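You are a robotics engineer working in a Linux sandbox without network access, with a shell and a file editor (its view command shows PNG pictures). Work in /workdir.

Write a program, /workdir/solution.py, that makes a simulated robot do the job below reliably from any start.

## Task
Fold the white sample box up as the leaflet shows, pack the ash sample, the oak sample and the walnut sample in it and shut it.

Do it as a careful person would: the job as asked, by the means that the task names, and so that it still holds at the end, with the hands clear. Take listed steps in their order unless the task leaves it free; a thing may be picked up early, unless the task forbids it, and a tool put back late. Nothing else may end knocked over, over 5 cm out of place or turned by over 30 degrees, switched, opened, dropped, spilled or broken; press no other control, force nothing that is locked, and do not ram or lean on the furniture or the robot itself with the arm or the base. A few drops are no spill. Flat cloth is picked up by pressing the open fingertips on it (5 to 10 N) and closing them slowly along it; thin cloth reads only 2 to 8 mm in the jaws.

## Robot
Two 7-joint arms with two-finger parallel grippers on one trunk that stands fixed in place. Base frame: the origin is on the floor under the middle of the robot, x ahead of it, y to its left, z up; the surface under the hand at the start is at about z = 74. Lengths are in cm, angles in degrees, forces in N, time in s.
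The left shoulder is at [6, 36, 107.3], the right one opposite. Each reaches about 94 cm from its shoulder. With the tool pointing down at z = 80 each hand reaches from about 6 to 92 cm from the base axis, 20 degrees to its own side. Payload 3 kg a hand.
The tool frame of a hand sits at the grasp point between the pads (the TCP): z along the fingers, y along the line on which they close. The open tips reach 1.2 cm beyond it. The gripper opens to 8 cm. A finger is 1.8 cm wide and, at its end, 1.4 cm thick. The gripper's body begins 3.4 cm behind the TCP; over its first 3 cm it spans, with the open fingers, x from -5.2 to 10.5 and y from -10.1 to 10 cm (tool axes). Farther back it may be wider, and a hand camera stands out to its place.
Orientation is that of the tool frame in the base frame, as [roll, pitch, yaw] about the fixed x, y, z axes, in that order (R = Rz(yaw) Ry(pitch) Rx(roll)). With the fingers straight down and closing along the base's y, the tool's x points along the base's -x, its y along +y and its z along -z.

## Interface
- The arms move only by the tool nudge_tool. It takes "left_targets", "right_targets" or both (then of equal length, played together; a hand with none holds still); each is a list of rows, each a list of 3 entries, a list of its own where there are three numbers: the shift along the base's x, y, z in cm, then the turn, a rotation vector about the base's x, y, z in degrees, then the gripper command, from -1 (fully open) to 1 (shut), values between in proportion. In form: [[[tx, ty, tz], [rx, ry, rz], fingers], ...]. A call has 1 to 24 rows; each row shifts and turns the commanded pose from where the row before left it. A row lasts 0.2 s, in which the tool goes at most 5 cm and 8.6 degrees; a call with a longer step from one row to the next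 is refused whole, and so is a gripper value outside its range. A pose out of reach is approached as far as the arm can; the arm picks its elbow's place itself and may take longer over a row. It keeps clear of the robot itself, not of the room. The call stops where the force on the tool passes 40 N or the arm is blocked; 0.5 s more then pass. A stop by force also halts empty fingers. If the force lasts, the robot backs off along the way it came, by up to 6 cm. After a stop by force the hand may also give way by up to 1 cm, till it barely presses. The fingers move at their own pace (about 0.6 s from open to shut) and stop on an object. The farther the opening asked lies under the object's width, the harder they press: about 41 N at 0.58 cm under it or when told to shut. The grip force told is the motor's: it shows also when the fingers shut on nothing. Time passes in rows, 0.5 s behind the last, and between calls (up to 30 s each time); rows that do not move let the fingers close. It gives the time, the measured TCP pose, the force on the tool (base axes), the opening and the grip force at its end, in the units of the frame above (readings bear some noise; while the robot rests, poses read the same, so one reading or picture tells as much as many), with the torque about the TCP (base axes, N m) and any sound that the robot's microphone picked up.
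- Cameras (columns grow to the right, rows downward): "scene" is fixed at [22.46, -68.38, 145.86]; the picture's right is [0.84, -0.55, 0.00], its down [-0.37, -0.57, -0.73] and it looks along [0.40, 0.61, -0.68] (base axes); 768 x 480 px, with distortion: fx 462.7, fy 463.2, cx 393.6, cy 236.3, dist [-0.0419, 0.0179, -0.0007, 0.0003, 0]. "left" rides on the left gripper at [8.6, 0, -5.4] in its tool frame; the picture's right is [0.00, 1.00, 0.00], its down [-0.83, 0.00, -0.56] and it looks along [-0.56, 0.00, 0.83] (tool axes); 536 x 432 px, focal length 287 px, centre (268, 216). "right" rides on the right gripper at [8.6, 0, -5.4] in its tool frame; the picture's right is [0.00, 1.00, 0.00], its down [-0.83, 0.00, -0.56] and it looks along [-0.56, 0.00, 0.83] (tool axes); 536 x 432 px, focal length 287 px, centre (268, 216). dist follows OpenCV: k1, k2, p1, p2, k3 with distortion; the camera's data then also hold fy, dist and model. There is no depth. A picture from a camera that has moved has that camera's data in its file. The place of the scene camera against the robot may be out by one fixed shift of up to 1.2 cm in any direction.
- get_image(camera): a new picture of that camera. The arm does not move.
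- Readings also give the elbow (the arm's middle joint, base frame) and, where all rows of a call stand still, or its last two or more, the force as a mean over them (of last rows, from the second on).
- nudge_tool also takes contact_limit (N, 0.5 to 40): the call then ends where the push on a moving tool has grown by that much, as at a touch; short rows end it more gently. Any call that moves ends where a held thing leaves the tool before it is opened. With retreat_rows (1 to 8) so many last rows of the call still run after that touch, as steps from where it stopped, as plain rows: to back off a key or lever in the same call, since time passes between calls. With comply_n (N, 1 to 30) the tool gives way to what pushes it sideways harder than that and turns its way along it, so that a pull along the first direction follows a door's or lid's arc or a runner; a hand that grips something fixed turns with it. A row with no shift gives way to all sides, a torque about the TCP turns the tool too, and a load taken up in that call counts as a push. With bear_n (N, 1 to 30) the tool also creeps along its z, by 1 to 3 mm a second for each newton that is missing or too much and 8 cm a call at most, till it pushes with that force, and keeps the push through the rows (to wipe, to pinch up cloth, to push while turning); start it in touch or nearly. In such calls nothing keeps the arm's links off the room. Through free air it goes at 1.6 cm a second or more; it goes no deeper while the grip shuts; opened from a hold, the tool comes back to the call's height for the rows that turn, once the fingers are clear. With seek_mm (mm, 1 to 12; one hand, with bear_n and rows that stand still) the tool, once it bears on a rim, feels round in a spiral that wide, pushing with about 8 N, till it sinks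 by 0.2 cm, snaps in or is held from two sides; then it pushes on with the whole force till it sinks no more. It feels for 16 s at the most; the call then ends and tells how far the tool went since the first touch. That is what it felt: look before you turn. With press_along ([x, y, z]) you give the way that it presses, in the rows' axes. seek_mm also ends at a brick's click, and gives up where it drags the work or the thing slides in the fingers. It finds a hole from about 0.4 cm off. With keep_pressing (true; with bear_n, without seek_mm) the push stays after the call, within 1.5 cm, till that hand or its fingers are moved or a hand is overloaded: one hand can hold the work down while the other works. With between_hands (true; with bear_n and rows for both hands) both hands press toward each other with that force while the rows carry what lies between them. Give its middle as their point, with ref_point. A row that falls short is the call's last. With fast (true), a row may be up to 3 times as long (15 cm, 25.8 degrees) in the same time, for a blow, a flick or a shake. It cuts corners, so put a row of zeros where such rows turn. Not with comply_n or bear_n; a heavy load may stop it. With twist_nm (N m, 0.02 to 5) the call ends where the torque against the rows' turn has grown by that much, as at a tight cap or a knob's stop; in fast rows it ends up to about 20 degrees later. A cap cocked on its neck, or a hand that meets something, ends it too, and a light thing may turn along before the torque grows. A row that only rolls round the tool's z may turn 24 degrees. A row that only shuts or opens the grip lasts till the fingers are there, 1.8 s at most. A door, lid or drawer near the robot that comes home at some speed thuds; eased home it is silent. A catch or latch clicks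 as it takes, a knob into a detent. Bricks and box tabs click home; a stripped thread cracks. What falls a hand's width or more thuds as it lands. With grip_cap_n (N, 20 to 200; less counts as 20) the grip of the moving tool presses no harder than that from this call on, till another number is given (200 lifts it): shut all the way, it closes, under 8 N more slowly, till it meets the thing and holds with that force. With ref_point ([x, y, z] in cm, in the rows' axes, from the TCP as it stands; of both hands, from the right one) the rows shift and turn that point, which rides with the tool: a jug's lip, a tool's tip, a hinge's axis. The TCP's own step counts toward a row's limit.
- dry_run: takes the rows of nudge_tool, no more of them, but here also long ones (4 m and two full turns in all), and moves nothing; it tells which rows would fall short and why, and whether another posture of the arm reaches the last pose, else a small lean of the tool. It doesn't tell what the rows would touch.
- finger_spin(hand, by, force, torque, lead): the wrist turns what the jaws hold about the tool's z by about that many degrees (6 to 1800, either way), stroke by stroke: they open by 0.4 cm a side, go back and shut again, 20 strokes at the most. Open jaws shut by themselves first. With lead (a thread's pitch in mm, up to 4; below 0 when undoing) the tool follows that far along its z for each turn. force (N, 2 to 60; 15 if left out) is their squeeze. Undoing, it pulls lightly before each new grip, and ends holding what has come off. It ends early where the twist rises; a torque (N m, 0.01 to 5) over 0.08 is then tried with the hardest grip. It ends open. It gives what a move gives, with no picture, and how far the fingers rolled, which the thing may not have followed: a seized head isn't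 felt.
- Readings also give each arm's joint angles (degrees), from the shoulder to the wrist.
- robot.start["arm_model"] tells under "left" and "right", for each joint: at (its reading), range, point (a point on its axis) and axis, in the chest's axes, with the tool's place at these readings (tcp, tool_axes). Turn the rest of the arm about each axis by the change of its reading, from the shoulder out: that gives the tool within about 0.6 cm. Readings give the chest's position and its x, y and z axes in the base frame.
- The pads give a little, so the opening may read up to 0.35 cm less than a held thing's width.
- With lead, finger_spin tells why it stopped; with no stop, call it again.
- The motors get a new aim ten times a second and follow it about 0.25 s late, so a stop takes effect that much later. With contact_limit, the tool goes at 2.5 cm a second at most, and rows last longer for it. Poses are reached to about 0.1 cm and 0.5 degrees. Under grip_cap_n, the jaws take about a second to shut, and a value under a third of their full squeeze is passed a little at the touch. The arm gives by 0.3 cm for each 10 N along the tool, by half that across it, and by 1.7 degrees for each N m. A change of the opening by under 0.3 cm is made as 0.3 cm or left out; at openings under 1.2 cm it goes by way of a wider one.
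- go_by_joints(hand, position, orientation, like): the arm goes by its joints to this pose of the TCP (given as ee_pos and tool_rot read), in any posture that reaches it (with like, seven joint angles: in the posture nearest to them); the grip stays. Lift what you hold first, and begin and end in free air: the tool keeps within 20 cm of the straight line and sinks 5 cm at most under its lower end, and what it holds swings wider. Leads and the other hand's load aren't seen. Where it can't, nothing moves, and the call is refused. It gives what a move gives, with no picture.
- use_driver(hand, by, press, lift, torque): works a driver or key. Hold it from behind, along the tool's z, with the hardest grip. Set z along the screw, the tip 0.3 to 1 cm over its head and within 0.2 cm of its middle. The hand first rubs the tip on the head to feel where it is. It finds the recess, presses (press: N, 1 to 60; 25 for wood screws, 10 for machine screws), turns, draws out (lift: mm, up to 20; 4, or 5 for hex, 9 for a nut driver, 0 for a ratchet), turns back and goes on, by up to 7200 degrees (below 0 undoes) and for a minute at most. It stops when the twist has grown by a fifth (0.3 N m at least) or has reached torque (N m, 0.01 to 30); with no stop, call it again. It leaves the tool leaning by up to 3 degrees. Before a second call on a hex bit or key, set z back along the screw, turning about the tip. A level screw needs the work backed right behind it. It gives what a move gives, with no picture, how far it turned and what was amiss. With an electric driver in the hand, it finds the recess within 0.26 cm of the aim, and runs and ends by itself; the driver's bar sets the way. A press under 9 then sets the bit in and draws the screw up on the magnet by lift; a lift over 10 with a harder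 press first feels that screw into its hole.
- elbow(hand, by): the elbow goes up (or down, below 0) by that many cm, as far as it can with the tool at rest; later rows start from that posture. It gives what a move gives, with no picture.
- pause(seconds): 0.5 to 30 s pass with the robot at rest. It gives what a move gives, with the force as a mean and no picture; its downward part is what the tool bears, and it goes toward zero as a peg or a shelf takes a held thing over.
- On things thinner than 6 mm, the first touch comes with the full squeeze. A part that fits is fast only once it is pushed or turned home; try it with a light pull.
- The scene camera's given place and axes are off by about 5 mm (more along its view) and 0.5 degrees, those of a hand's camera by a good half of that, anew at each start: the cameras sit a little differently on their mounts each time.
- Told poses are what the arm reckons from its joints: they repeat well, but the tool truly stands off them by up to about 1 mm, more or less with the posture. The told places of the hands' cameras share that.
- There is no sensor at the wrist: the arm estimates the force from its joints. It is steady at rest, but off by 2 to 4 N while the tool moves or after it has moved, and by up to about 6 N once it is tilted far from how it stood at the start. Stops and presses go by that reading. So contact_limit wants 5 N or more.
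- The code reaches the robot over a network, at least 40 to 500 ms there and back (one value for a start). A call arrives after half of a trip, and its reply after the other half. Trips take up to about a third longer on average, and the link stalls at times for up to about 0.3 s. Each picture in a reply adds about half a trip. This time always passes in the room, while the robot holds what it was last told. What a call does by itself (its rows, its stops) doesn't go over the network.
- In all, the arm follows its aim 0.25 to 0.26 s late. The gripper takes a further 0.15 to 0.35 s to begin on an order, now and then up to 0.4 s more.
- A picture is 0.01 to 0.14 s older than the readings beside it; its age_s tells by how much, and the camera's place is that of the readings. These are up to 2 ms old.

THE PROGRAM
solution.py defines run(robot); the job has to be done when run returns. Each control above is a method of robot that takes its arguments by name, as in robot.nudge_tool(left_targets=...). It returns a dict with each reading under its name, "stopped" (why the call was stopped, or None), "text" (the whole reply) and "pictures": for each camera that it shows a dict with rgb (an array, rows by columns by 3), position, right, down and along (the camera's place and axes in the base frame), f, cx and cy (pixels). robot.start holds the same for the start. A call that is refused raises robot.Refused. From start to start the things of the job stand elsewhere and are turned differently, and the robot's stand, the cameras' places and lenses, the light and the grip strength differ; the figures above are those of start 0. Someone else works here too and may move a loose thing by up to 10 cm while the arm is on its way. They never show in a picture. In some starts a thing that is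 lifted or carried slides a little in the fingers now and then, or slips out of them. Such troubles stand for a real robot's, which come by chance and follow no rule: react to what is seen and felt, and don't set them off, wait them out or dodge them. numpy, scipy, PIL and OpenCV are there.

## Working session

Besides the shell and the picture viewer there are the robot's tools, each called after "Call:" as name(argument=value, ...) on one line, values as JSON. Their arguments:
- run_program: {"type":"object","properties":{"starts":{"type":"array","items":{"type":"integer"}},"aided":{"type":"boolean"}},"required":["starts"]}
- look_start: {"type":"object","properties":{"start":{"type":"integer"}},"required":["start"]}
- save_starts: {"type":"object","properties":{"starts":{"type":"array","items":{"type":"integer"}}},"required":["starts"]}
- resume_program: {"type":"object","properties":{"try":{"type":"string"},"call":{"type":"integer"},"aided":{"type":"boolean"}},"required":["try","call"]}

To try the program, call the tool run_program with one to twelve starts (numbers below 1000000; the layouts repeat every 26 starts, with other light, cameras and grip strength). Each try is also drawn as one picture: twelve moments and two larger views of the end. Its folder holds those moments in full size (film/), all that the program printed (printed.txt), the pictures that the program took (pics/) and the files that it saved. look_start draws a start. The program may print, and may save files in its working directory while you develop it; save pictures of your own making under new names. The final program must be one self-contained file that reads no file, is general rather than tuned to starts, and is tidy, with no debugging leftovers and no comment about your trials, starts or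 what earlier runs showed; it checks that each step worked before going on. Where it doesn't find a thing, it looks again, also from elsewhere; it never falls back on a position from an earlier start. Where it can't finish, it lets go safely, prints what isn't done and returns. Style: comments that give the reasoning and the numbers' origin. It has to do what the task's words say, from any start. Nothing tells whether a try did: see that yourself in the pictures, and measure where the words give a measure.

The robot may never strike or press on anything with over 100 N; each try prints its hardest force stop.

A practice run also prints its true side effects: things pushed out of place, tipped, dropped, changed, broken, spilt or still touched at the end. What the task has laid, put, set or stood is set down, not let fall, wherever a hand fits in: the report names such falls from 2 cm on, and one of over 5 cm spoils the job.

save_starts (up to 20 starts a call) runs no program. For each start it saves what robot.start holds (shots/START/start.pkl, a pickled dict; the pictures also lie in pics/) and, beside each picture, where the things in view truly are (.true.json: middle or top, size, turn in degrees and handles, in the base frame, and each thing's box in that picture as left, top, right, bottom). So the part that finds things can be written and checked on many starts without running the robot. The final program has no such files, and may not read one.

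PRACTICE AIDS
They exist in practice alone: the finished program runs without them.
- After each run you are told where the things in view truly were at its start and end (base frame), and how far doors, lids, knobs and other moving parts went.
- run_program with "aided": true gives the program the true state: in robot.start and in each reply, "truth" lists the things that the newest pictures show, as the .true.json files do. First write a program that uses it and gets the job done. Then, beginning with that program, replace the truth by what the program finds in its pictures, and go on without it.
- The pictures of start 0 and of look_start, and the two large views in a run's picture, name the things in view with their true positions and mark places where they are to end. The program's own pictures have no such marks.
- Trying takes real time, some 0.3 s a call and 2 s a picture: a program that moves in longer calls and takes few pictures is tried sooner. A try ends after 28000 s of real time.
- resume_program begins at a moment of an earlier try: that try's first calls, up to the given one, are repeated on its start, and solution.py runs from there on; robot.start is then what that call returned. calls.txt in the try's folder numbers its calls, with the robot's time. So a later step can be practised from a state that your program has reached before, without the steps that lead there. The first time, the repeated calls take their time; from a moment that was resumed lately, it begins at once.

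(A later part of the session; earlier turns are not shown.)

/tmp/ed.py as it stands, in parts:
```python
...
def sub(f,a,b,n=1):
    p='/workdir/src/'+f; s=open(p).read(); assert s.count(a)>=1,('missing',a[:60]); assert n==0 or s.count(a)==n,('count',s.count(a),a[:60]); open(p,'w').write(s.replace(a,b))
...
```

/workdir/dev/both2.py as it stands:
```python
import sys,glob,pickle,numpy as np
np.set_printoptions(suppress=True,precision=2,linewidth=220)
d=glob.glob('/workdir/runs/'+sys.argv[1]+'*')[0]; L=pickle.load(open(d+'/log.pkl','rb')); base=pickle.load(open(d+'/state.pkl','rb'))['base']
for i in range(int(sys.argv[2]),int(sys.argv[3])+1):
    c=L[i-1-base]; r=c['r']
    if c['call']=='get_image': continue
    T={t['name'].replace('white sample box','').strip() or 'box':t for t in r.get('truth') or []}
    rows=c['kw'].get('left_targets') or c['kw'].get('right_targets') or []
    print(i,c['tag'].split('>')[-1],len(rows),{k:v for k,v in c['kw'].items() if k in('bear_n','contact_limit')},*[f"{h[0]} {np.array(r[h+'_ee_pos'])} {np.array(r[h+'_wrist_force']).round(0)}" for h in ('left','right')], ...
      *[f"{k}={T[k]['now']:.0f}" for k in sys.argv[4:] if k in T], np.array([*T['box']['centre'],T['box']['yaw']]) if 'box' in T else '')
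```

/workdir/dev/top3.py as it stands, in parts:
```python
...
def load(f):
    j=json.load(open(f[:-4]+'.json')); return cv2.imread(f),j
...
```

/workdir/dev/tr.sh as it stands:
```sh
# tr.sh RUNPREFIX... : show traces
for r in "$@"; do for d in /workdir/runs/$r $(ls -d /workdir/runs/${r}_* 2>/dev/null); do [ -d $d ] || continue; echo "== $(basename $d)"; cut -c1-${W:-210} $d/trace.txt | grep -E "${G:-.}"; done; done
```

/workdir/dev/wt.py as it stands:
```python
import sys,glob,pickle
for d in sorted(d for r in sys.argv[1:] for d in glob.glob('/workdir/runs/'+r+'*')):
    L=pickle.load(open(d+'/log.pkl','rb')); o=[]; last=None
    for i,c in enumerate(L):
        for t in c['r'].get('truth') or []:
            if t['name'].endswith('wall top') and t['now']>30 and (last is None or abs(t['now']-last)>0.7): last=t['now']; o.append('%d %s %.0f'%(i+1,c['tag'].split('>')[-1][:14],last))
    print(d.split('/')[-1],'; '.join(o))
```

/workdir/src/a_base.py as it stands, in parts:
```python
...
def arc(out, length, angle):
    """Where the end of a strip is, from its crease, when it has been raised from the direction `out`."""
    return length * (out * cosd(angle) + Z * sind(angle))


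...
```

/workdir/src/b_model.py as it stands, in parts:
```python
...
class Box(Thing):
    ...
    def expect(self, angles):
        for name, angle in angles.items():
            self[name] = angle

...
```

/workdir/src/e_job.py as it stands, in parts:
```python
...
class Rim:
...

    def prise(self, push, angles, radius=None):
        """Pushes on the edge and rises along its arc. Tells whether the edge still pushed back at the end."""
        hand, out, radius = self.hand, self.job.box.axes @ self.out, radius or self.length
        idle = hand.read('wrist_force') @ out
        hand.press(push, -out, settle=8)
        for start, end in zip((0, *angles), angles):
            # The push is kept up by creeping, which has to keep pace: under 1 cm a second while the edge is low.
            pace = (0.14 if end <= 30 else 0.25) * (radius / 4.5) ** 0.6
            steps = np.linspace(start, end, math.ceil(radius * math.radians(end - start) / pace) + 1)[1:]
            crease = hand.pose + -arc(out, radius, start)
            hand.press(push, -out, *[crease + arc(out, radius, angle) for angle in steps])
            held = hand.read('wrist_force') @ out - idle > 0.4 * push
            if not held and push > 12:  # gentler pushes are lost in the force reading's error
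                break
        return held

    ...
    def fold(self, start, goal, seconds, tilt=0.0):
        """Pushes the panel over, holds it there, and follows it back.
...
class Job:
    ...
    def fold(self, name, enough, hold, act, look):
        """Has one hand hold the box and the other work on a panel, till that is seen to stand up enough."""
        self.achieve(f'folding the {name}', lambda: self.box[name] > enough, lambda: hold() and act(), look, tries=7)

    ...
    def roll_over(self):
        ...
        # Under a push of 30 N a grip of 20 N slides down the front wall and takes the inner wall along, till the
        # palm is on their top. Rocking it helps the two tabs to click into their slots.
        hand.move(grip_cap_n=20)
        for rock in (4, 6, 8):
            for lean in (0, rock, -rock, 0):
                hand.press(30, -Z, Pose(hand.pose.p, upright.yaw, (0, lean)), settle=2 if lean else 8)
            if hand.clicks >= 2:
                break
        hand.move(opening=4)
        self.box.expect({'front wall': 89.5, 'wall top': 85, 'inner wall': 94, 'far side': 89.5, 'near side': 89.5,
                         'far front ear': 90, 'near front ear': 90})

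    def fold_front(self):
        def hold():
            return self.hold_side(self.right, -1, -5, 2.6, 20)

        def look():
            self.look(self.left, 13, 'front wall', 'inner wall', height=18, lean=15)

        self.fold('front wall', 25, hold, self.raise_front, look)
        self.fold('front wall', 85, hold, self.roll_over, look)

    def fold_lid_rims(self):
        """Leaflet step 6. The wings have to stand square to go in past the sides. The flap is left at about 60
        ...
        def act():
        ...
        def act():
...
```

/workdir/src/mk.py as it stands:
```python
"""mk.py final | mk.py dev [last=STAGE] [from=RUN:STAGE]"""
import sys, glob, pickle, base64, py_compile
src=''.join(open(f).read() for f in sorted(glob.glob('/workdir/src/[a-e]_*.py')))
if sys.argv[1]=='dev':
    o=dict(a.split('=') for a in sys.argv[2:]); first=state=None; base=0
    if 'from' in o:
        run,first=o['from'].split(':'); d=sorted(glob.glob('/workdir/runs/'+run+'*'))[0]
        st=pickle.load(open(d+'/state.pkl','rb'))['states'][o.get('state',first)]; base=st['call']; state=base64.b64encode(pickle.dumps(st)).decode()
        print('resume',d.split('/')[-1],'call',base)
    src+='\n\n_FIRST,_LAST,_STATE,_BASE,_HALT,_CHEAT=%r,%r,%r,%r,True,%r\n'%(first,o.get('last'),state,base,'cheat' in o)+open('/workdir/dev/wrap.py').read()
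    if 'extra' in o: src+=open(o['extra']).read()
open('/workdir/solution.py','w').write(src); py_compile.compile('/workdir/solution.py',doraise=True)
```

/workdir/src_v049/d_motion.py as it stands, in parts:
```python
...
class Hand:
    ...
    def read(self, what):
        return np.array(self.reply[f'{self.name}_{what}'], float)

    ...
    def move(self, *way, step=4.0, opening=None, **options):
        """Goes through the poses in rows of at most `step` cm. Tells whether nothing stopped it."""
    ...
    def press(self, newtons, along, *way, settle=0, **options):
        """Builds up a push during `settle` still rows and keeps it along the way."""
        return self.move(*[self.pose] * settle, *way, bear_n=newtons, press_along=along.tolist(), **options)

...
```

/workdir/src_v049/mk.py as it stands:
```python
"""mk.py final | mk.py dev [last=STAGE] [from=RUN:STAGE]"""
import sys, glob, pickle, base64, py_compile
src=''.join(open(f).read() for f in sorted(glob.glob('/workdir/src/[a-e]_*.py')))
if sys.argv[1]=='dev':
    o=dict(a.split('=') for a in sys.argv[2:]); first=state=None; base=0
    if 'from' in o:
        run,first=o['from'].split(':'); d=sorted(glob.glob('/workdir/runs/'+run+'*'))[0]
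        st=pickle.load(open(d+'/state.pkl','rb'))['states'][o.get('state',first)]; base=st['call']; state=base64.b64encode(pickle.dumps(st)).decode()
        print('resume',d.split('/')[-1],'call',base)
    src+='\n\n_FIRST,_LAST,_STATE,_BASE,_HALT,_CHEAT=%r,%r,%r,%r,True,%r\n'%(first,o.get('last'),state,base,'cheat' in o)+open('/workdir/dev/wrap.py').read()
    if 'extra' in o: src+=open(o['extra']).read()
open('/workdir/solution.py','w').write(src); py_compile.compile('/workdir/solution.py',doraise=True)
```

```bash
cd /workdir && cat > /tmp/p.py <<'EOF'
import sys,glob,pickle,numpy as np
np.set_printoptions(suppress=True,precision=2,linewidth=220)
# all hard passes: outcome, force, tool tilt
for d in sorted(d for r in sys.argv[1:] for d in glob.glob('/workdir/runs/'+r+'*')):
    L=pickle.load(open(d+'/log.pkl','rb')); o=[]
    for i,c in enumerate(L):
        if 'break_crease>prise' in c['tag'] and 'break_crease>touch_down' in L[i-1]['tag']:
            j=i
            while 'prise' in L[j+1]['tag']: j+=1
            out=-np.array(c['kw']['press_along']); F=[np.array(k['r']['right_wrist_force'])@out for k in L[i:j+1]]
            P=[np.array(k['r']['right_ee_pos']) for k in L[i-1:j+1]]
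            name=('side' if 'sides' in c['tag'] else 'flap' if abs(out[1])>.8 else 'wing'); name=('' if name=='flap' else 'far ' if out[0]>0 else 'near ')+name
            tn={'far side':'left side','near side':'right side','far wing':'left lid wing','near wing':'right lid wing','flap':'lid flap'}[name]
            A=[next((t['now'] for t in k['r']['truth'] if t['name'].endswith(tn)),np.nan) for k in L[i-1:j+2]]
            print(d.split('/')[-1][4:],i+1,name,'F',np.round(F),'in',np.round([-(p-P[0])@out for p in P[1:]],2),'z',np.round([p[2]-75 for p in P],2),'A',np.round(A))
EOF
cp /tmp/p.py dev/passes.py; python3 dev/passes.py 053 054
```

```text
start0 166 far side F [-0. -0.] in [0.69 4.93] z [0.62 0.64 1.86] A [0. 0. 1. 1.]
start0 172 far side F [3. 2.] in [1.82 5.06] z [0.66 0.63 1.82] A [1. 0. 0. 0.]
start0 197 far side F [14. 14. 12.] in [0.81 1.11 1.59] z [0.64 0.72 1.86 3.09] A [ 0.  2. 15. 31. 10.]
start0 397 far wing F [14. 14.  2.] in [0.74 0.91 2.76] z [0.54 0.58 1.58 2.5 ] A [ 0.  1. 15.  2.  2.]
start0 404 far wing F [11. 13. 11.] in [0.98 1.24 1.73] z [0.58 0.65 1.67 2.7 ] A [ 2.  4. 18. 35. 12.]
start0 453 flap F [14. 14. 15.] in [0.75 0.87 1.27] z [0.23 0.26 1.17 2.23] A [ 0. -0. 13. 28.  8.]
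start1 172 far side F [14. 13. 14.] in [0.72 1.   1.52] z [0.68 0.75 1.95 3.19] A [ 0.  1. 16. 32. 10.]
start1 196 near side F [12. 15. -0.] in [1.09 1.47 2.91] z [0.63 0.57 1.66 2.94] A [ 0.  0. 13.  3.  3.]
start1 203 near side F [12. 13. 14.] in [1.37 1.6  2.13] z [0.66 0.63 1.7  2.93] A [ 3.  3. 16. 31. 10.]
start1 436 far wing F [13. 13. -1.] in [0.76 0.97 3.26] z [0.64 0.72 1.73 2.59] A [ 0.  2. 16.  4.  4.]
start1 443 far wing F [13. 16. 12.] in [0.97 1.19 1.68] z [0.62 0.71 1.75 2.74] A [ 4.  5. 20. 36. 13.]
start1 477 near wing F [11. 14.  2.] in [1.14 1.41 3.11] z [0.62 0.58 1.42 2.55] A [ 0.  0. 12.  0.  0.]
start1 484 near wing F [14. 14.  1.] in [1.39 1.58 2.43] z [0.64 0.55 1.47 2.59] A [ 0.  0. 13.  6.  6.]
start1 499 near wing F [15. 13. 13.] in [0.84 1.13 1.64] z [0.63 0.57 1.5  2.5 ] A [ 6.  8. 20. 36. 13.]
start1 523 flap F [16. 15. 12.] in [0.79 0.93 1.3 ] z [0.24 0.25 1.11 2.19] A [ 0.  0. 12. 25.  6.]
start3 148 far side F [14. 14.  1.] in [0.84 1.09 3.43] z [0.67 0.7  1.83 2.99] A [ 0.  0. 14.  3.  3.]
start3 155 far side F [15. 13. 11.] in [0.95 1.26 1.83] z [0.72 0.74 1.97 3.21] A [ 3.  4. 18. 34. 13.]
start3 363 far wing F [14. 12.  1.] in [0.78 1.01 2.36] z [0.64 0.65 1.59 2.5 ] A [ 0.  1. 14.  4.  4.]
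start3 370 far wing F [12. 14. 14.] in [0.95 1.24 1.7 ] z [0.61 0.6  1.69 2.67] A [ 4.  4. 20. 35. 13.]
start3 419 flap F [-3.  1.] in [0.2  4.32] z [0.24 0.24 1.28] A [0. 0. 1. 1.]
start3 425 flap F [-2.  0.] in [0.52 6.05] z [0.25 0.29 1.32] A [1. 1. 1. 1.]
start3 450 flap F [14. 15. 13.] in [0.7  0.86 1.28] z [0.27 0.3  1.2  2.29] A [ 1.  1. 14. 31. 10.]
start2 163 far side F [14. 14. 13.] in [0.86 1.08 1.58] z [0.61 0.66 1.81 3.05] A [ 0.  1. 15. 31.  9.]
start2 367 far wing F [15. 14. 12.] in [0.84 1.03 1.45] z [0.56 0.56 1.51 2.58] A [ 0.  1. 14. 30.  8.]
start2 416 flap F [15. 15. 13.] in [0.78 0.87 1.25] z [0.23 0.24 1.16 2.21] A [ 0.  0. 13. 29.  8.]
start4 129 far side F [13. 14. 12.] in [0.89 1.11 1.59] z [0.68 0.66 1.88 3.04] A [ 0.  0. 14. 29.  8.]
start4 178 near side F [13.  8. 13.] in [0.1  0.95 1.76] z [0.56 0.53 1.73 2.83] A [11. 11. 17. 31. 12.]
start4 363 far wing F [13. 15.  2.] in [0.91 1.1  3.01] z [0.63 0.7  1.7  2.59] A [ 0.  1. 16.  4.  4.]
start4 370 far wing F [14. 13. 11.] in [1.01 1.27 1.75] z [0.62 0.76 1.73 2.73] A [ 4.  6. 20. 36. 13.]
start4 404 near wing F [12. 15. 14.] in [0.99 1.47 1.83] z [0.61 0.55 1.33 2.37] A [ 0.  0. 11. 26.  7.]
start4 428 flap F [15. 15. 14.] in [0.8  0.97 1.38] z [0.24 0.26 1.15 2.28] A [ 0. -0. 13. 29.  8.]
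start5 202 far side F [13. 13. -2.] in [0.86 1.09 2.2 ] z [0.68 0.7  1.85 2.93] A [ 0.  0. 14.  8.  8.]
start5 209 far side F [14. 12. 11.] in [1.11 1.55 2.31] z [0.67 0.8  2.07 3.27] A [ 8. 10. 26. 43. 17.]
start5 435 far wing F [13. 13. -1.] in [0.74 1.   3.78] z [0.58 0.6  1.65 2.48] A [ 0.  1. 15.  1.  1.]
start5 442 far wing F [14. 15. 11.] in [1.07 1.3  1.77] z [0.62 0.67 1.68 2.78] A [ 1.  2. 16. 33. 11.]
start5 476 near wing F [14. 14.  2.] in [0.97 1.44 3.87] z [0.59 0.54 1.36 2.51] A [ 0.  0. 12.  0.  0.]
start5 483 near wing F [ 8. 13.  1.] in [1.45 1.77 4.09] z [0.57 0.56 1.35 2.56] A [ 0.  0. 11.  0.  0.]
start5 498 near wing F [15. 13.  1.] in [0.8  1.01 2.95] z [0.6  0.55 1.45 2.62] A [ 0.  0. 13.  0.  0.]
start5 505 near wing F [15. 13. -0.] in [1.01 1.18 2.09] z [0.6  0.56 1.41 2.53] A [ 0.  0. 12.  4.  4.]
start5 520 near wing F [14. 13. 11.] in [0.79 1.09 1.52] z [0.62 0.56 1.47 2.49] A [ 4.  4. 17. 33. 11.]
start5 544 flap F [15. 14. 13.] in [0.64 0.8  1.19] z [0.24 0.25 1.13 2.25] A [ 0.  0. 12. 28.  8.]
start6 176 far side F [13. 15. 13.] in [0.91 1.17 1.62] z [0.57 0.6  1.83 3.03] A [ 0.  0. 15. 30.  9.]
start6 380 far wing F [14. 15. 12.] in [0.76 0.99 1.4 ] z [0.53 0.56 1.6  2.62] A [ 0.  1. 16. 32. 10.]
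start6 429 flap F [16. 15. 15.] in [0.83 0.92 1.3 ] z [0.18 0.19 1.05 2.13] A [ 0.  0. 12. 27.  7.]
```

```bash
cd /workdir && cat > /tmp/e.py <<'EOF'
exec(open('/workdir/dev/ed.py').read())
sub('e_job.py',"""        hand.press(push, -out, settle=8)
""","""        hand.move(hand.pose + -1.0 * out, step=0.12, contact_limit=7)  # a jolt here would overload the other hand
        if not hand.press(push, -out, settle=6):
            raise Blocked
""")
sub('e_job.py',"""            hand.press(push, -out, *[crease + arc(out, radius, angle) for angle in steps])
""","""            if not hand.press(push, -out, *[crease + arc(out, radius, angle) for angle in steps]):
                raise Blocked
""")
sub('e_job.py',"def prise(self, push, angles, radius=None):","def prise(self, push, angles):")
sub('e_job.py',"self.job.box.axes @ self.out, radius or self.length","self.job.box.axes @ self.out, self.length")
sub('e_job.py',"act(), look, tries=7)","act(), look, tries=9)")
sub('e_job.py',"""        hand.move(opening=4)
        self.box.expect({'front wall': 89.5""","""        hand.move(opening=2.5)
        hand.press(30, -Z, settle=12)  # now all of the push goes to the wall's top, and flattens it
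        hand.move(opening=4)
        self.box.expect({'front wall': 89.5""")
sub('e_job.py',"""        self.fold('front wall', 85, hold, self.roll_over, look)
""","""        self.fold('front wall', 85, hold, self.roll_over, look)
        self.box.expect({'wall top': 87, 'inner wall': 92})  # out of sight; but only its tabs can hold the wall up
""")
sub('e_job.py',"{'front wall': 89.5, 'wall top': 85, 'inner wall': 94,","{'front wall': 89.5, 'wall top': 87, 'inner wall': 92,")
EOF
python3 /tmp/e.py; python3 src/mk.py dev; python3 dev/calls.py 054_start4 320 336 | cut -c1-130
```

```text
320 626 roll_over:1298  l [56.64 10.14 84.24] [ 1.  3. -1.] w6.08 r [-1. -0.  7.] -0.05 
321 631 roll_over:1299  l [57.33  4.56 77.61] [0. 0. 4.] w6.12 r [ 0. -1.  6.] -0.1 
322 632 roll_over:1302  l [57.25  4.71 77.57] [-1. -3.  2.] w4.55 r [0. 3. 4.] -0.04 
323 633 roll_over:1302  l [57.2   4.66 77.57] [-1. -4.  2.] w3.31 r [0. 4. 4.] 0.11 
324 634 roll_over:1302  l [57.26  4.84 77.55] [-0. -0.  1.] w2.20 r [-1.  1.  0.] 0.01 STOP
325 636 rise:742  r [50.17 -9.58 77.78] [-0.  2. -1.] w3.17 l [-0.  0.  1.] 0.01 
326 637 rise:744  r [50.15 -9.64 87.19] [2. 2. 0.] w3.17 l [0. 0. 1.] 0.01 
327 638 roll_over:1305  l [57.3   5.03 76.71] [-1.  0.  5.] w2.14 r [ 0.  1. -0.] -0.21 
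328 640 roll_over:1306  l [57.33  5.05 76.71] [1. 1. 4.] w0.90 r [ 0.  1. -0.] -0.22 
329 642 roll_over:1312  l [57.33  5.05 76.71] [-0.  2.  7.] w0.92 r [ 0.  1. -0.] -0.22 
330 644 roll_over:1315 30 l [57.34  5.01 76.63] [-4.  7. 30.] w0.94 r [ 0.  1. -0.] -0.21 
331 645 roll_over:1315 30 l [57.35  5.1  76.58] [-8.  8. 31.] w0.94 r [ 1.  2. -0.] -0.22 
332 646 roll_over:1315 30 l [57.41  4.91 76.51] [-2.  7. 27.] w0.95 r [0. 2. 0.] -0.13 
333 649 roll_over:1315 30 l [57.42  4.89 76.45] [-2.  4. 28.] w0.92 r [1. 2. 1.] -0.17 
334 650 roll_over:1318  l [57.4   4.89 76.45] [0. 1. 2.] w4.03 r [1. 2. 0.] -0.16 
335 652 rise:744  l [57.29  5.07 91.88] [ 1. -0. -0.] w4.03 r [0. 2. 1.] -0.22 
336 655 swing:755  l [63.61 14.91 95.17] [0. 0. 0.] w4.03 r [-0.  2.  2.] -0.14 
```

Call:
run_program(starts=[7,8,9,10], aided=true)

```text
start 7: the program ran to its end; ended at 1237 s after 644 calls; force stops 0; side effects: none; picture: runs/055_start7/film.png
truly, at the start (base frame, cm): white sample box middle [69.6, -23.3, 74.1], turned 160.0 degrees; ash sample middle [61.8, 9.0, 74.8], turned 109.0 degrees; white sample box inside top [69.5, -23.5, 74.3], turned 160.0 degrees; oak sample middle [70.9, 9.3, 74.8], turned -73.0 degrees; walnut sample middle [82.1, 1.1, 74.8], turned -55.0 degrees; white sample box right back ear middle [54.9, -29.8, 74.1], turned to 0.0 degrees (shut 90.0, open 0.0); white sample box right side middle [58.7, -19.3, 74.1], turned to 0.0 degrees (shut 90.0, open 0.0); white sample box right lid wing middle [52.1, -40.4, 74.1], turned to 0.0 degrees (shut 90.0, open 0.0); white sample box back wall middle [65.8, -33.8, 74.1], turned to -0.0 degrees (shut 90.0, open 0.0); white sample box lid middle [62.2, -43.7, 74.1], turned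 to 0.0 degrees (shut 90.0, open 0.0); white sample box right front ear middle [62.5, -8.8, 74.1], turned to -0.0 degrees (shut 90.0, open 0.0); white sample box front wall middle [73.4, -12.8, 74.1], turned to -0.0 degrees (shut 90.0, open 0.0); white sample box lid flap middle [58.7, -53.3, 74.1], turned to 0.0 degrees (shut 90.0, open 0.0); white sample box left back ear middle [76.7, -37.7, 74.1], turned to 0.0 degrees (shut 90.0, open 0.0); white sample box wall top middle [74.3, -10.2, 74.1], turned to -0.0 degrees (shut 90.0, open 0.0); white sample box left lid wing middle [72.0, -47.6, 74.1], turned to 0.0 degrees (shut 90.0, open 0.0)
truly, at the end (base frame, cm): white sample box wall top middle [65.5, 8.1, 79.1], turned to 87.3 degrees (shut 90.0, open 0.0); white sample box back wall middle [66.1, -9.1, 76.6], turned to 87.5 degrees (shut 90.0, open 0.0); white sample box front wall middle [65.5, 8.4, 76.6], turned to 89.4 degrees (shut 90.0, open 0.0); white sample box inner wall middle [65.5, 7.7, 76.7], turned to 91.9 degrees (shut 90.0, open 0.0); white sample box right lid wing middle [57.0, -1.1, 76.8], turned to 87.9 degrees (shut 90.0, open 0.0); white sample box right side middle [56.6, -0.6, 76.6], turned to 89.6 degrees (shut 90.0, open 0.0); white sample box lid middle [65.8, -1.0, 78.8], turned to 94.5 degrees (shut 90.0, open 0.0)
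truly, parts that move: white sample box right back ear turns from 90 (shut) to 0 (open) degrees: 0 at the start, -7.4 to 148.1 on the way, 89.4 at the end; white sample box right side turns from 90 (shut) to 0 (open) degrees: 0 at the start, 0 to 139.6 on the way, 89.6 at the end; white sample box right lid wing turns from 90 (shut) to 0 (open) degrees: 0 at the start, 0 to 147.4 on the way, 87.9 at the end; white sample box back wall turns from 90 (shut) to 0 (open) degrees: -0 at the start, -2 to 90.5 on the way, 87.5 at the end; white sample box lid turns from 90 (shut) to 0 (open) degrees: 0 at the start, -0.6 to 94.5 on the way, 94.5 at the end; white sample box right front ear turns from 90 (shut) to 0 (open) degrees: -0 at the start, -7.1 to 148.8 on the way, 89.6 at the end; white sample box front wall turns from 90 (shut) to 0 (open) degrees: -0 at the start, -0 to 90.5 on the way, 89.4 at the end; white sample box lid flap turns from 90 (shut) to 0 (open) degrees: 0 at the start, 0 to 104.8 on the way, 85.2 at the end
The box is folded, packed and shut.

start 8: the program ran to its end; ended at 1391 s after 657 calls; force stops 0; side effects: none; picture: runs/055_start8/film.png
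truly, at the start (base frame, cm): white sample box middle [71.3, -13.1, 74.1], turned -171.0 degrees; ash sample middle [67.2, 24.8, 74.8], turned 87.0 degrees; white sample box inside top [71.3, -13.3, 74.3], turned -171.0 degrees; oak sample middle [59.1, 7.8, 74.8], turned 23.0 degrees; walnut sample middle [84.0, 17.2, 74.8], turned -154.0 degrees; white sample box right back ear middle [61.6, -25.8, 74.1], turned to 0.0 degrees (shut 90.0, open 0.0); white sample box right side middle [59.8, -14.9, 74.1], turned to 0.0 degrees (shut 90.0, open 0.0); white sample box right lid wing middle [64.3, -36.5, 74.1], turned to 0.0 degrees (shut 90.0, open 0.0); white sample box back wall middle [73.0, -24.1, 74.1], turned to -0.0 degrees (shut 90.0, open 0.0); white sample box right front ear middle [58.1, -3.8, 74.1], turned to -0.0 degrees (shut 90.0, open 0.0); white sample box lid middle [74.7, -34.6, 74.1], turned to 0.0 degrees (shut 90.0, open 0.0); white sample box front wall middle [69.6, -2.1, 74.1], turned to -0.0 degrees (shut 90.0, open 0.0); white sample box wall top middle [69.1, 0.7, 74.1], turned to -0.0 degrees (shut 90.0, open 0.0); white sample box lid flap middle [76.3, -44.6, 74.1], turned to 0.0 degrees (shut 90.0, open 0.0); white sample box left back ear middle [84.5, -22.2, 74.1], turned to 0.0 degrees (shut 90.0, open 0.0); white sample box inner wall middle [68.7, 3.4, 74.1], turned to -0.0 degrees (shut 90.0, open 0.0)
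truly, at the end (base frame, cm): white sample box back wall middle [60.4, -10.8, 76.6], turned to 87.5 degrees (shut 90.0, open 0.0); white sample box wall top middle [60.8, 6.3, 79.1], turned to 87.4 degrees (shut 90.0, open 0.0); white sample box front wall middle [60.8, 6.6, 76.6], turned to 89.4 degrees (shut 90.0, open 0.0); white sample box inner wall middle [60.8, 5.9, 76.7], turned to 91.8 degrees (shut 90.0, open 0.0); white sample box lid flap middle [60.8, 5.5, 76.6], turned to 85.8 degrees (shut 90.0, open 0.0); white sample box right lid wing middle [51.9, -2.3, 76.9], turned to 90.8 degrees (shut 90.0, open 0.0); white sample box lid middle [60.6, -2.8, 78.8], turned to 94.0 degrees (shut 90.0, open 0.0); white sample box right side middle [51.5, -1.9, 76.6], turned to 90.3 degrees (shut 90.0, open 0.0)
truly, parts that move: white sample box right back ear turns from 90 (shut) to 0 (open) degrees: 0 at the start, -9.3 to 147.9 on the way, 89.5 at the end; white sample box right side turns from 90 (shut) to 0 (open) degrees: 0 at the start, 0 to 140.4 on the way, 90.3 at the end; white sample box right lid wing turns from 90 (shut) to 0 (open) degrees: 0 at the start, 0 to 152.6 on the way, 90.8 at the end; white sample box back wall turns from 90 (shut) to 0 (open) degrees: -0 at the start, -1.7 to 90.5 on the way, 87.5 at the end; white sample box right front ear turns from 90 (shut) to 0 (open) degrees: -0 at the start, -9 to 148.2 on the way, 89.6 at the end; white sample box lid turns from 90 (shut) to 0 (open) degrees: 0 at the start, -0.4 to 94 on the way, 94 at the end; white sample box front wall turns from 90 (shut) to 0 (open) degrees: -0 at the start, -0 to 90.6 on the way, 89.4 at the end; white sample box wall top turns from 90 (shut) to 0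 (open) degrees: -0 at the start, -0.2 to 89.2 on the way, 87.4 at the end
The box is folded, packed and shut.

start 9: the program ran to its end; ended at 1263 s after 644 calls; force stops 0; side effects: none; picture: runs/055_start9/film.png
truly, at the start (base frame, cm): white sample box middle [68.7, -14.1, 74.1], turned -170.0 degrees; ash sample middle [55.2, 11.0, 74.8], turned 63.0 degrees; white sample box inside top [68.8, -14.3, 74.3], turned -170.0 degrees; oak sample middle [64.1, 13.9, 74.8], turned -86.0 degrees; walnut sample middle [78.1, 18.4, 74.8], turned -47.0 degrees; white sample box right back ear middle [59.3, -27.1, 74.1], turned to 0.0 degrees (shut 90.0, open 0.0); white sample box right side middle [57.3, -16.2, 74.1], turned to 0.0 degrees (shut 90.0, open 0.0); white sample box right lid wing middle [62.3, -37.7, 74.1], turned to 0.0 degrees (shut 90.0, open 0.0); white sample box right front ear middle [55.3, -5.1, 74.1], turned to -0.0 degrees (shut 90.0, open 0.0); white sample box back wall middle [70.8, -25.0, 74.1], turned to -0.0 degrees (shut 90.0, open 0.0); white sample box inner wall middle [65.7, 2.3, 74.1], turned to -0.0 degrees (shut 90.0, open 0.0); white sample box lid middle [72.7, -35.5, 74.1], turned to 0.0 degrees (shut 90.0, open 0.0); white sample box front wall middle [66.7, -3.2, 74.1], turned to -0.0 degrees (shut 90.0, open 0.0); white sample box wall top middle [66.2, -0.4, 74.1], turned to -0.0 degrees (shut 90.0, open 0.0); white sample box left back ear middle [82.1, -22.9, 74.1], turned to 0.0 degrees (shut 90.0, open 0.0); white sample box left side middle [80.2, -12.0, 74.1], turned to 0.0 degrees (shut 90.0, open 0.0)
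truly, at the end (base frame, cm): white sample box back wall middle [55.4, -13.2, 76.6], turned to 87.5 degrees (shut 90.0, open 0.0); white sample box lid middle [55.4, -5.2, 78.8], turned to 94.4 degrees (shut 90.0, open 0.0); white sample box right lid wing middle [46.7, -4.9, 76.9], turned to 90.4 degrees (shut 90.0, open 0.0); white sample box wall top middle [55.4, 3.9, 79.1], turned to 88.3 degrees (shut 90.0, open 0.0); white sample box right side middle [46.2, -4.5, 76.6], turned to 90.1 degrees (shut 90.0, open 0.0); white sample box front wall middle [55.4, 4.2, 76.6], turned to 89.4 degrees (shut 90.0, open 0.0); white sample box inner wall middle [55.4, 3.5, 76.7], turned to 90.8 degrees (shut 90.0, open 0.0); white sample box lid flap middle [55.4, 3.0, 76.5], turned to 85.3 degrees (shut 90.0, open 0.0); white sample box left lid wing middle [64.1, -4.9, 76.9], turned to 89.2 degrees (shut 90.0, open 0.0); white sample box left side middle [64.5, -4.5, 76.6], turned to 89.6 degrees (shut 90.0, open 0.0)
truly, parts that move: white sample box right back ear turns from 90 (shut) to 0 (open) degrees: 0 at the start, -10.6 to 149.1 on the way, 89.4 at the end; white sample box right side turns from 90 (shut) to 0 (open) degrees: 0 at the start, 0 to 141 on the way, 90.1 at the end; white sample box right lid wing turns from 90 (shut) to 0 (open) degrees: 0 at the start, 0 to 152.3 on the way, 90.4 at the end; white sample box right front ear turns from 90 (shut) to 0 (open) degrees: -0 at the start, -10.3 to 148.8 on the way, 89.6 at the end; white sample box back wall turns from 90 (shut) to 0 (open) degrees: -0 at the start, -1.9 to 90.5 on the way, 87.5 at the end; white sample box inner wall turns from 90 (shut) to 0 (open) degrees: -0 at the start, -0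 to 108.7 on the way, 90.8 at the end; white sample box lid turns from 90 (shut) to 0 (open) degrees: 0 at the start, -0.6 to 94.4 on the way, 94.4 at the end; white sample box front wall turns from 90 (shut) to 0 (open) degrees: -0 at the start, -0 to 90.6 on the way, 89.4 at the end
The box is folded, packed and shut.

start 10: the program ran to its end; ended at 1273 s after 680 calls; force stops 1, the hardest at 40 N; side effects: none; picture: runs/055_start10/film.png
truly, at the start (base frame, cm): white sample box middle [52.4, -2.3, 74.1], turned 164.0 degrees; ash sample middle [82.0, 19.7, 74.8], turned 18.0 degrees; white sample box inside top [52.3, -2.4, 74.3], turned 164.0 degrees; oak sample middle [59.0, 27.0, 74.8], turned -86.0 degrees; walnut sample middle [70.5, 22.2, 74.8], turned -104.0 degrees; white sample box back wall middle [49.3, -12.9, 74.1], turned to -0.0 degrees (shut 90.0, open 0.0); white sample box right back ear middle [38.2, -9.7, 74.1], turned to 0.0 degrees (shut 90.0, open 0.0); white sample box right side middle [41.2, 1.0, 74.1], turned to -0.0 degrees (shut 90.0, open 0.0); white sample box left back ear middle [60.4, -16.1, 74.1], turned to 0.0 degrees (shut 90.0, open 0.0); white sample box left side middle [63.5, -5.5, 74.1], turned to 0.0 degrees (shut 90.0, open 0.0); white sample box lid middle [46.3, -23.1, 74.1], turned to -0.0 degrees (shut 90.0, open 0.0); white sample box front wall middle [55.5, 8.4, 74.1], turned to -0.0 degrees (shut 90.0, open 0.0); white sample box right lid wing middle [36.1, -20.5, 74.1], turned to 0.0 degrees (shut 90.0, open 0.0); white sample box right front ear middle [44.4, 11.8, 74.1], turned to -0.0 degrees (shut 90.0, open 0.0); white sample box wall top middle [56.3, 11.1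, 74.1], turned to -0.0 degrees (shut 90.0, open 0.0); white sample box left lid wing middle [56.4, -26.4, 74.1], turned to 0.0 degrees (shut 90.0, open 0.0)
truly, at the end (base frame, cm): white sample box middle [57.3, -3.0, 74.1], turned -180.0 degrees; white sample box back wall middle [57.3, -11.7, 76.6], turned to 88.1 degrees (shut 90.0, open 0.0); white sample box wall top middle [57.2, 5.4, 79.1], turned to 88.7 degrees (shut 90.0, open 0.0); white sample box front wall middle [57.2, 5.7, 76.6], turned to 89.4 degrees (shut 90.0, open 0.0); white sample box lid middle [57.3, -3.6, 78.9], turned to 93.3 degrees (shut 90.0, open 0.0); white sample box right lid wing middle [48.6, -3.4, 76.9], turned to 92.0 degrees (shut 90.0, open 0.0); white sample box inner wall middle [57.2, 5.0, 76.7], turned to 90.5 degrees (shut 90.0, open 0.0); white sample box lid flap middle [57.2, 4.6, 76.6], turned to 86.6 degrees (shut 90.0, open 0.0); white sample box right side middle [48.1, -3.1, 76.6], turned to 90.3 degrees (shut 90.0, open 0.0); white sample box left lid wing middle [66.0, -3.3, 76.9], turned to 89.7 degrees (shut 90.0, open 0.0); white sample box left side middle [66.4, -2.9, 76.6], turned to 89.4 degrees (shut 90.0, open 0.0)
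truly, parts that move: white sample box back wall turns from 90 (shut) to 0 (open) degrees: -0 at the start, -2 to 90.5 on the way, 88.1 at the end; white sample box right back ear turns from 90 (shut) to 0 (open) degrees: 0 at the start, -7 to 149.8 on the way, 89.5 at the end; white sample box right side turns from 90 (shut) to 0 (open) degrees: -0 at the start, -0 to 139.3 on the way, 90.3 at the end; white sample box left back ear turns from 90 (shut) to 0 (open) degrees: 0 at the start, -7.9 to 148.6 on the way, 89.4 at the end; white sample box left side turns from 90 (shut) to 0 (open) degrees: 0 at the start, 0 to 139.8 on the way, 89.4 at the end; white sample box lid turns from 90 (shut) to 0 (open) degrees: -0 at the start, -0.5 to 93.3 on the way, 93.3 at the end; white sample box front wall turns from 90 (shut) to 0 (open) degrees: -0 at the start, -0 to 90.6 on the way, 89.4 at the end; white sample box right lid wing turns from 90 (shut) to 0 (open) degrees: 0 at the start, 0 to 154.2 on the way, 92 at the end
The box is folded, packed and shut.
```

```bash
cd /workdir && wc -l src/*.py && G='!|FAIL|REFUSED|## end' W=170 sh dev/tr.sh 055
```

```text
   64 src/a_base.py
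  229 src/b_model.py
  309 src/c_vision.py
  172 src/d_motion.py
  754 src/e_job.py
   12 src/mk.py
 1540 total
== 055_start10
[70 116s]   ! place_blank>push_blank:1177 stopped in row 18 (right hand): passed its limit at 40 N
[344 651s]   ! fold_front>fold>roll_over:1318 heard: click, click
[680 1273s] ## end
== 055_start7
[44 65s]   ! clear_table>move_one>bring>carry:1052 stopped in row 9 (left hand): the held thing left the tool; the commanded pose is now the measured one
[347 669s]   ! fold_front>fold>roll_over:1318 heard: click, click
[644 1237s] ## end
== 055_start8
[369 780s]   ! fold_front>fold>roll_over:1318 heard: click, click
[657 1391s] ## end
== 055_start9
[344 677s]   ! fold_front>fold>roll_over:1308 stopped in row 4 (left hand): the held thing left the tool; the commanded pose is now the measured one
[347 682s]   ! fold_front>fold>roll_over:1318 heard: click, click
[644 1263s] ## end
```

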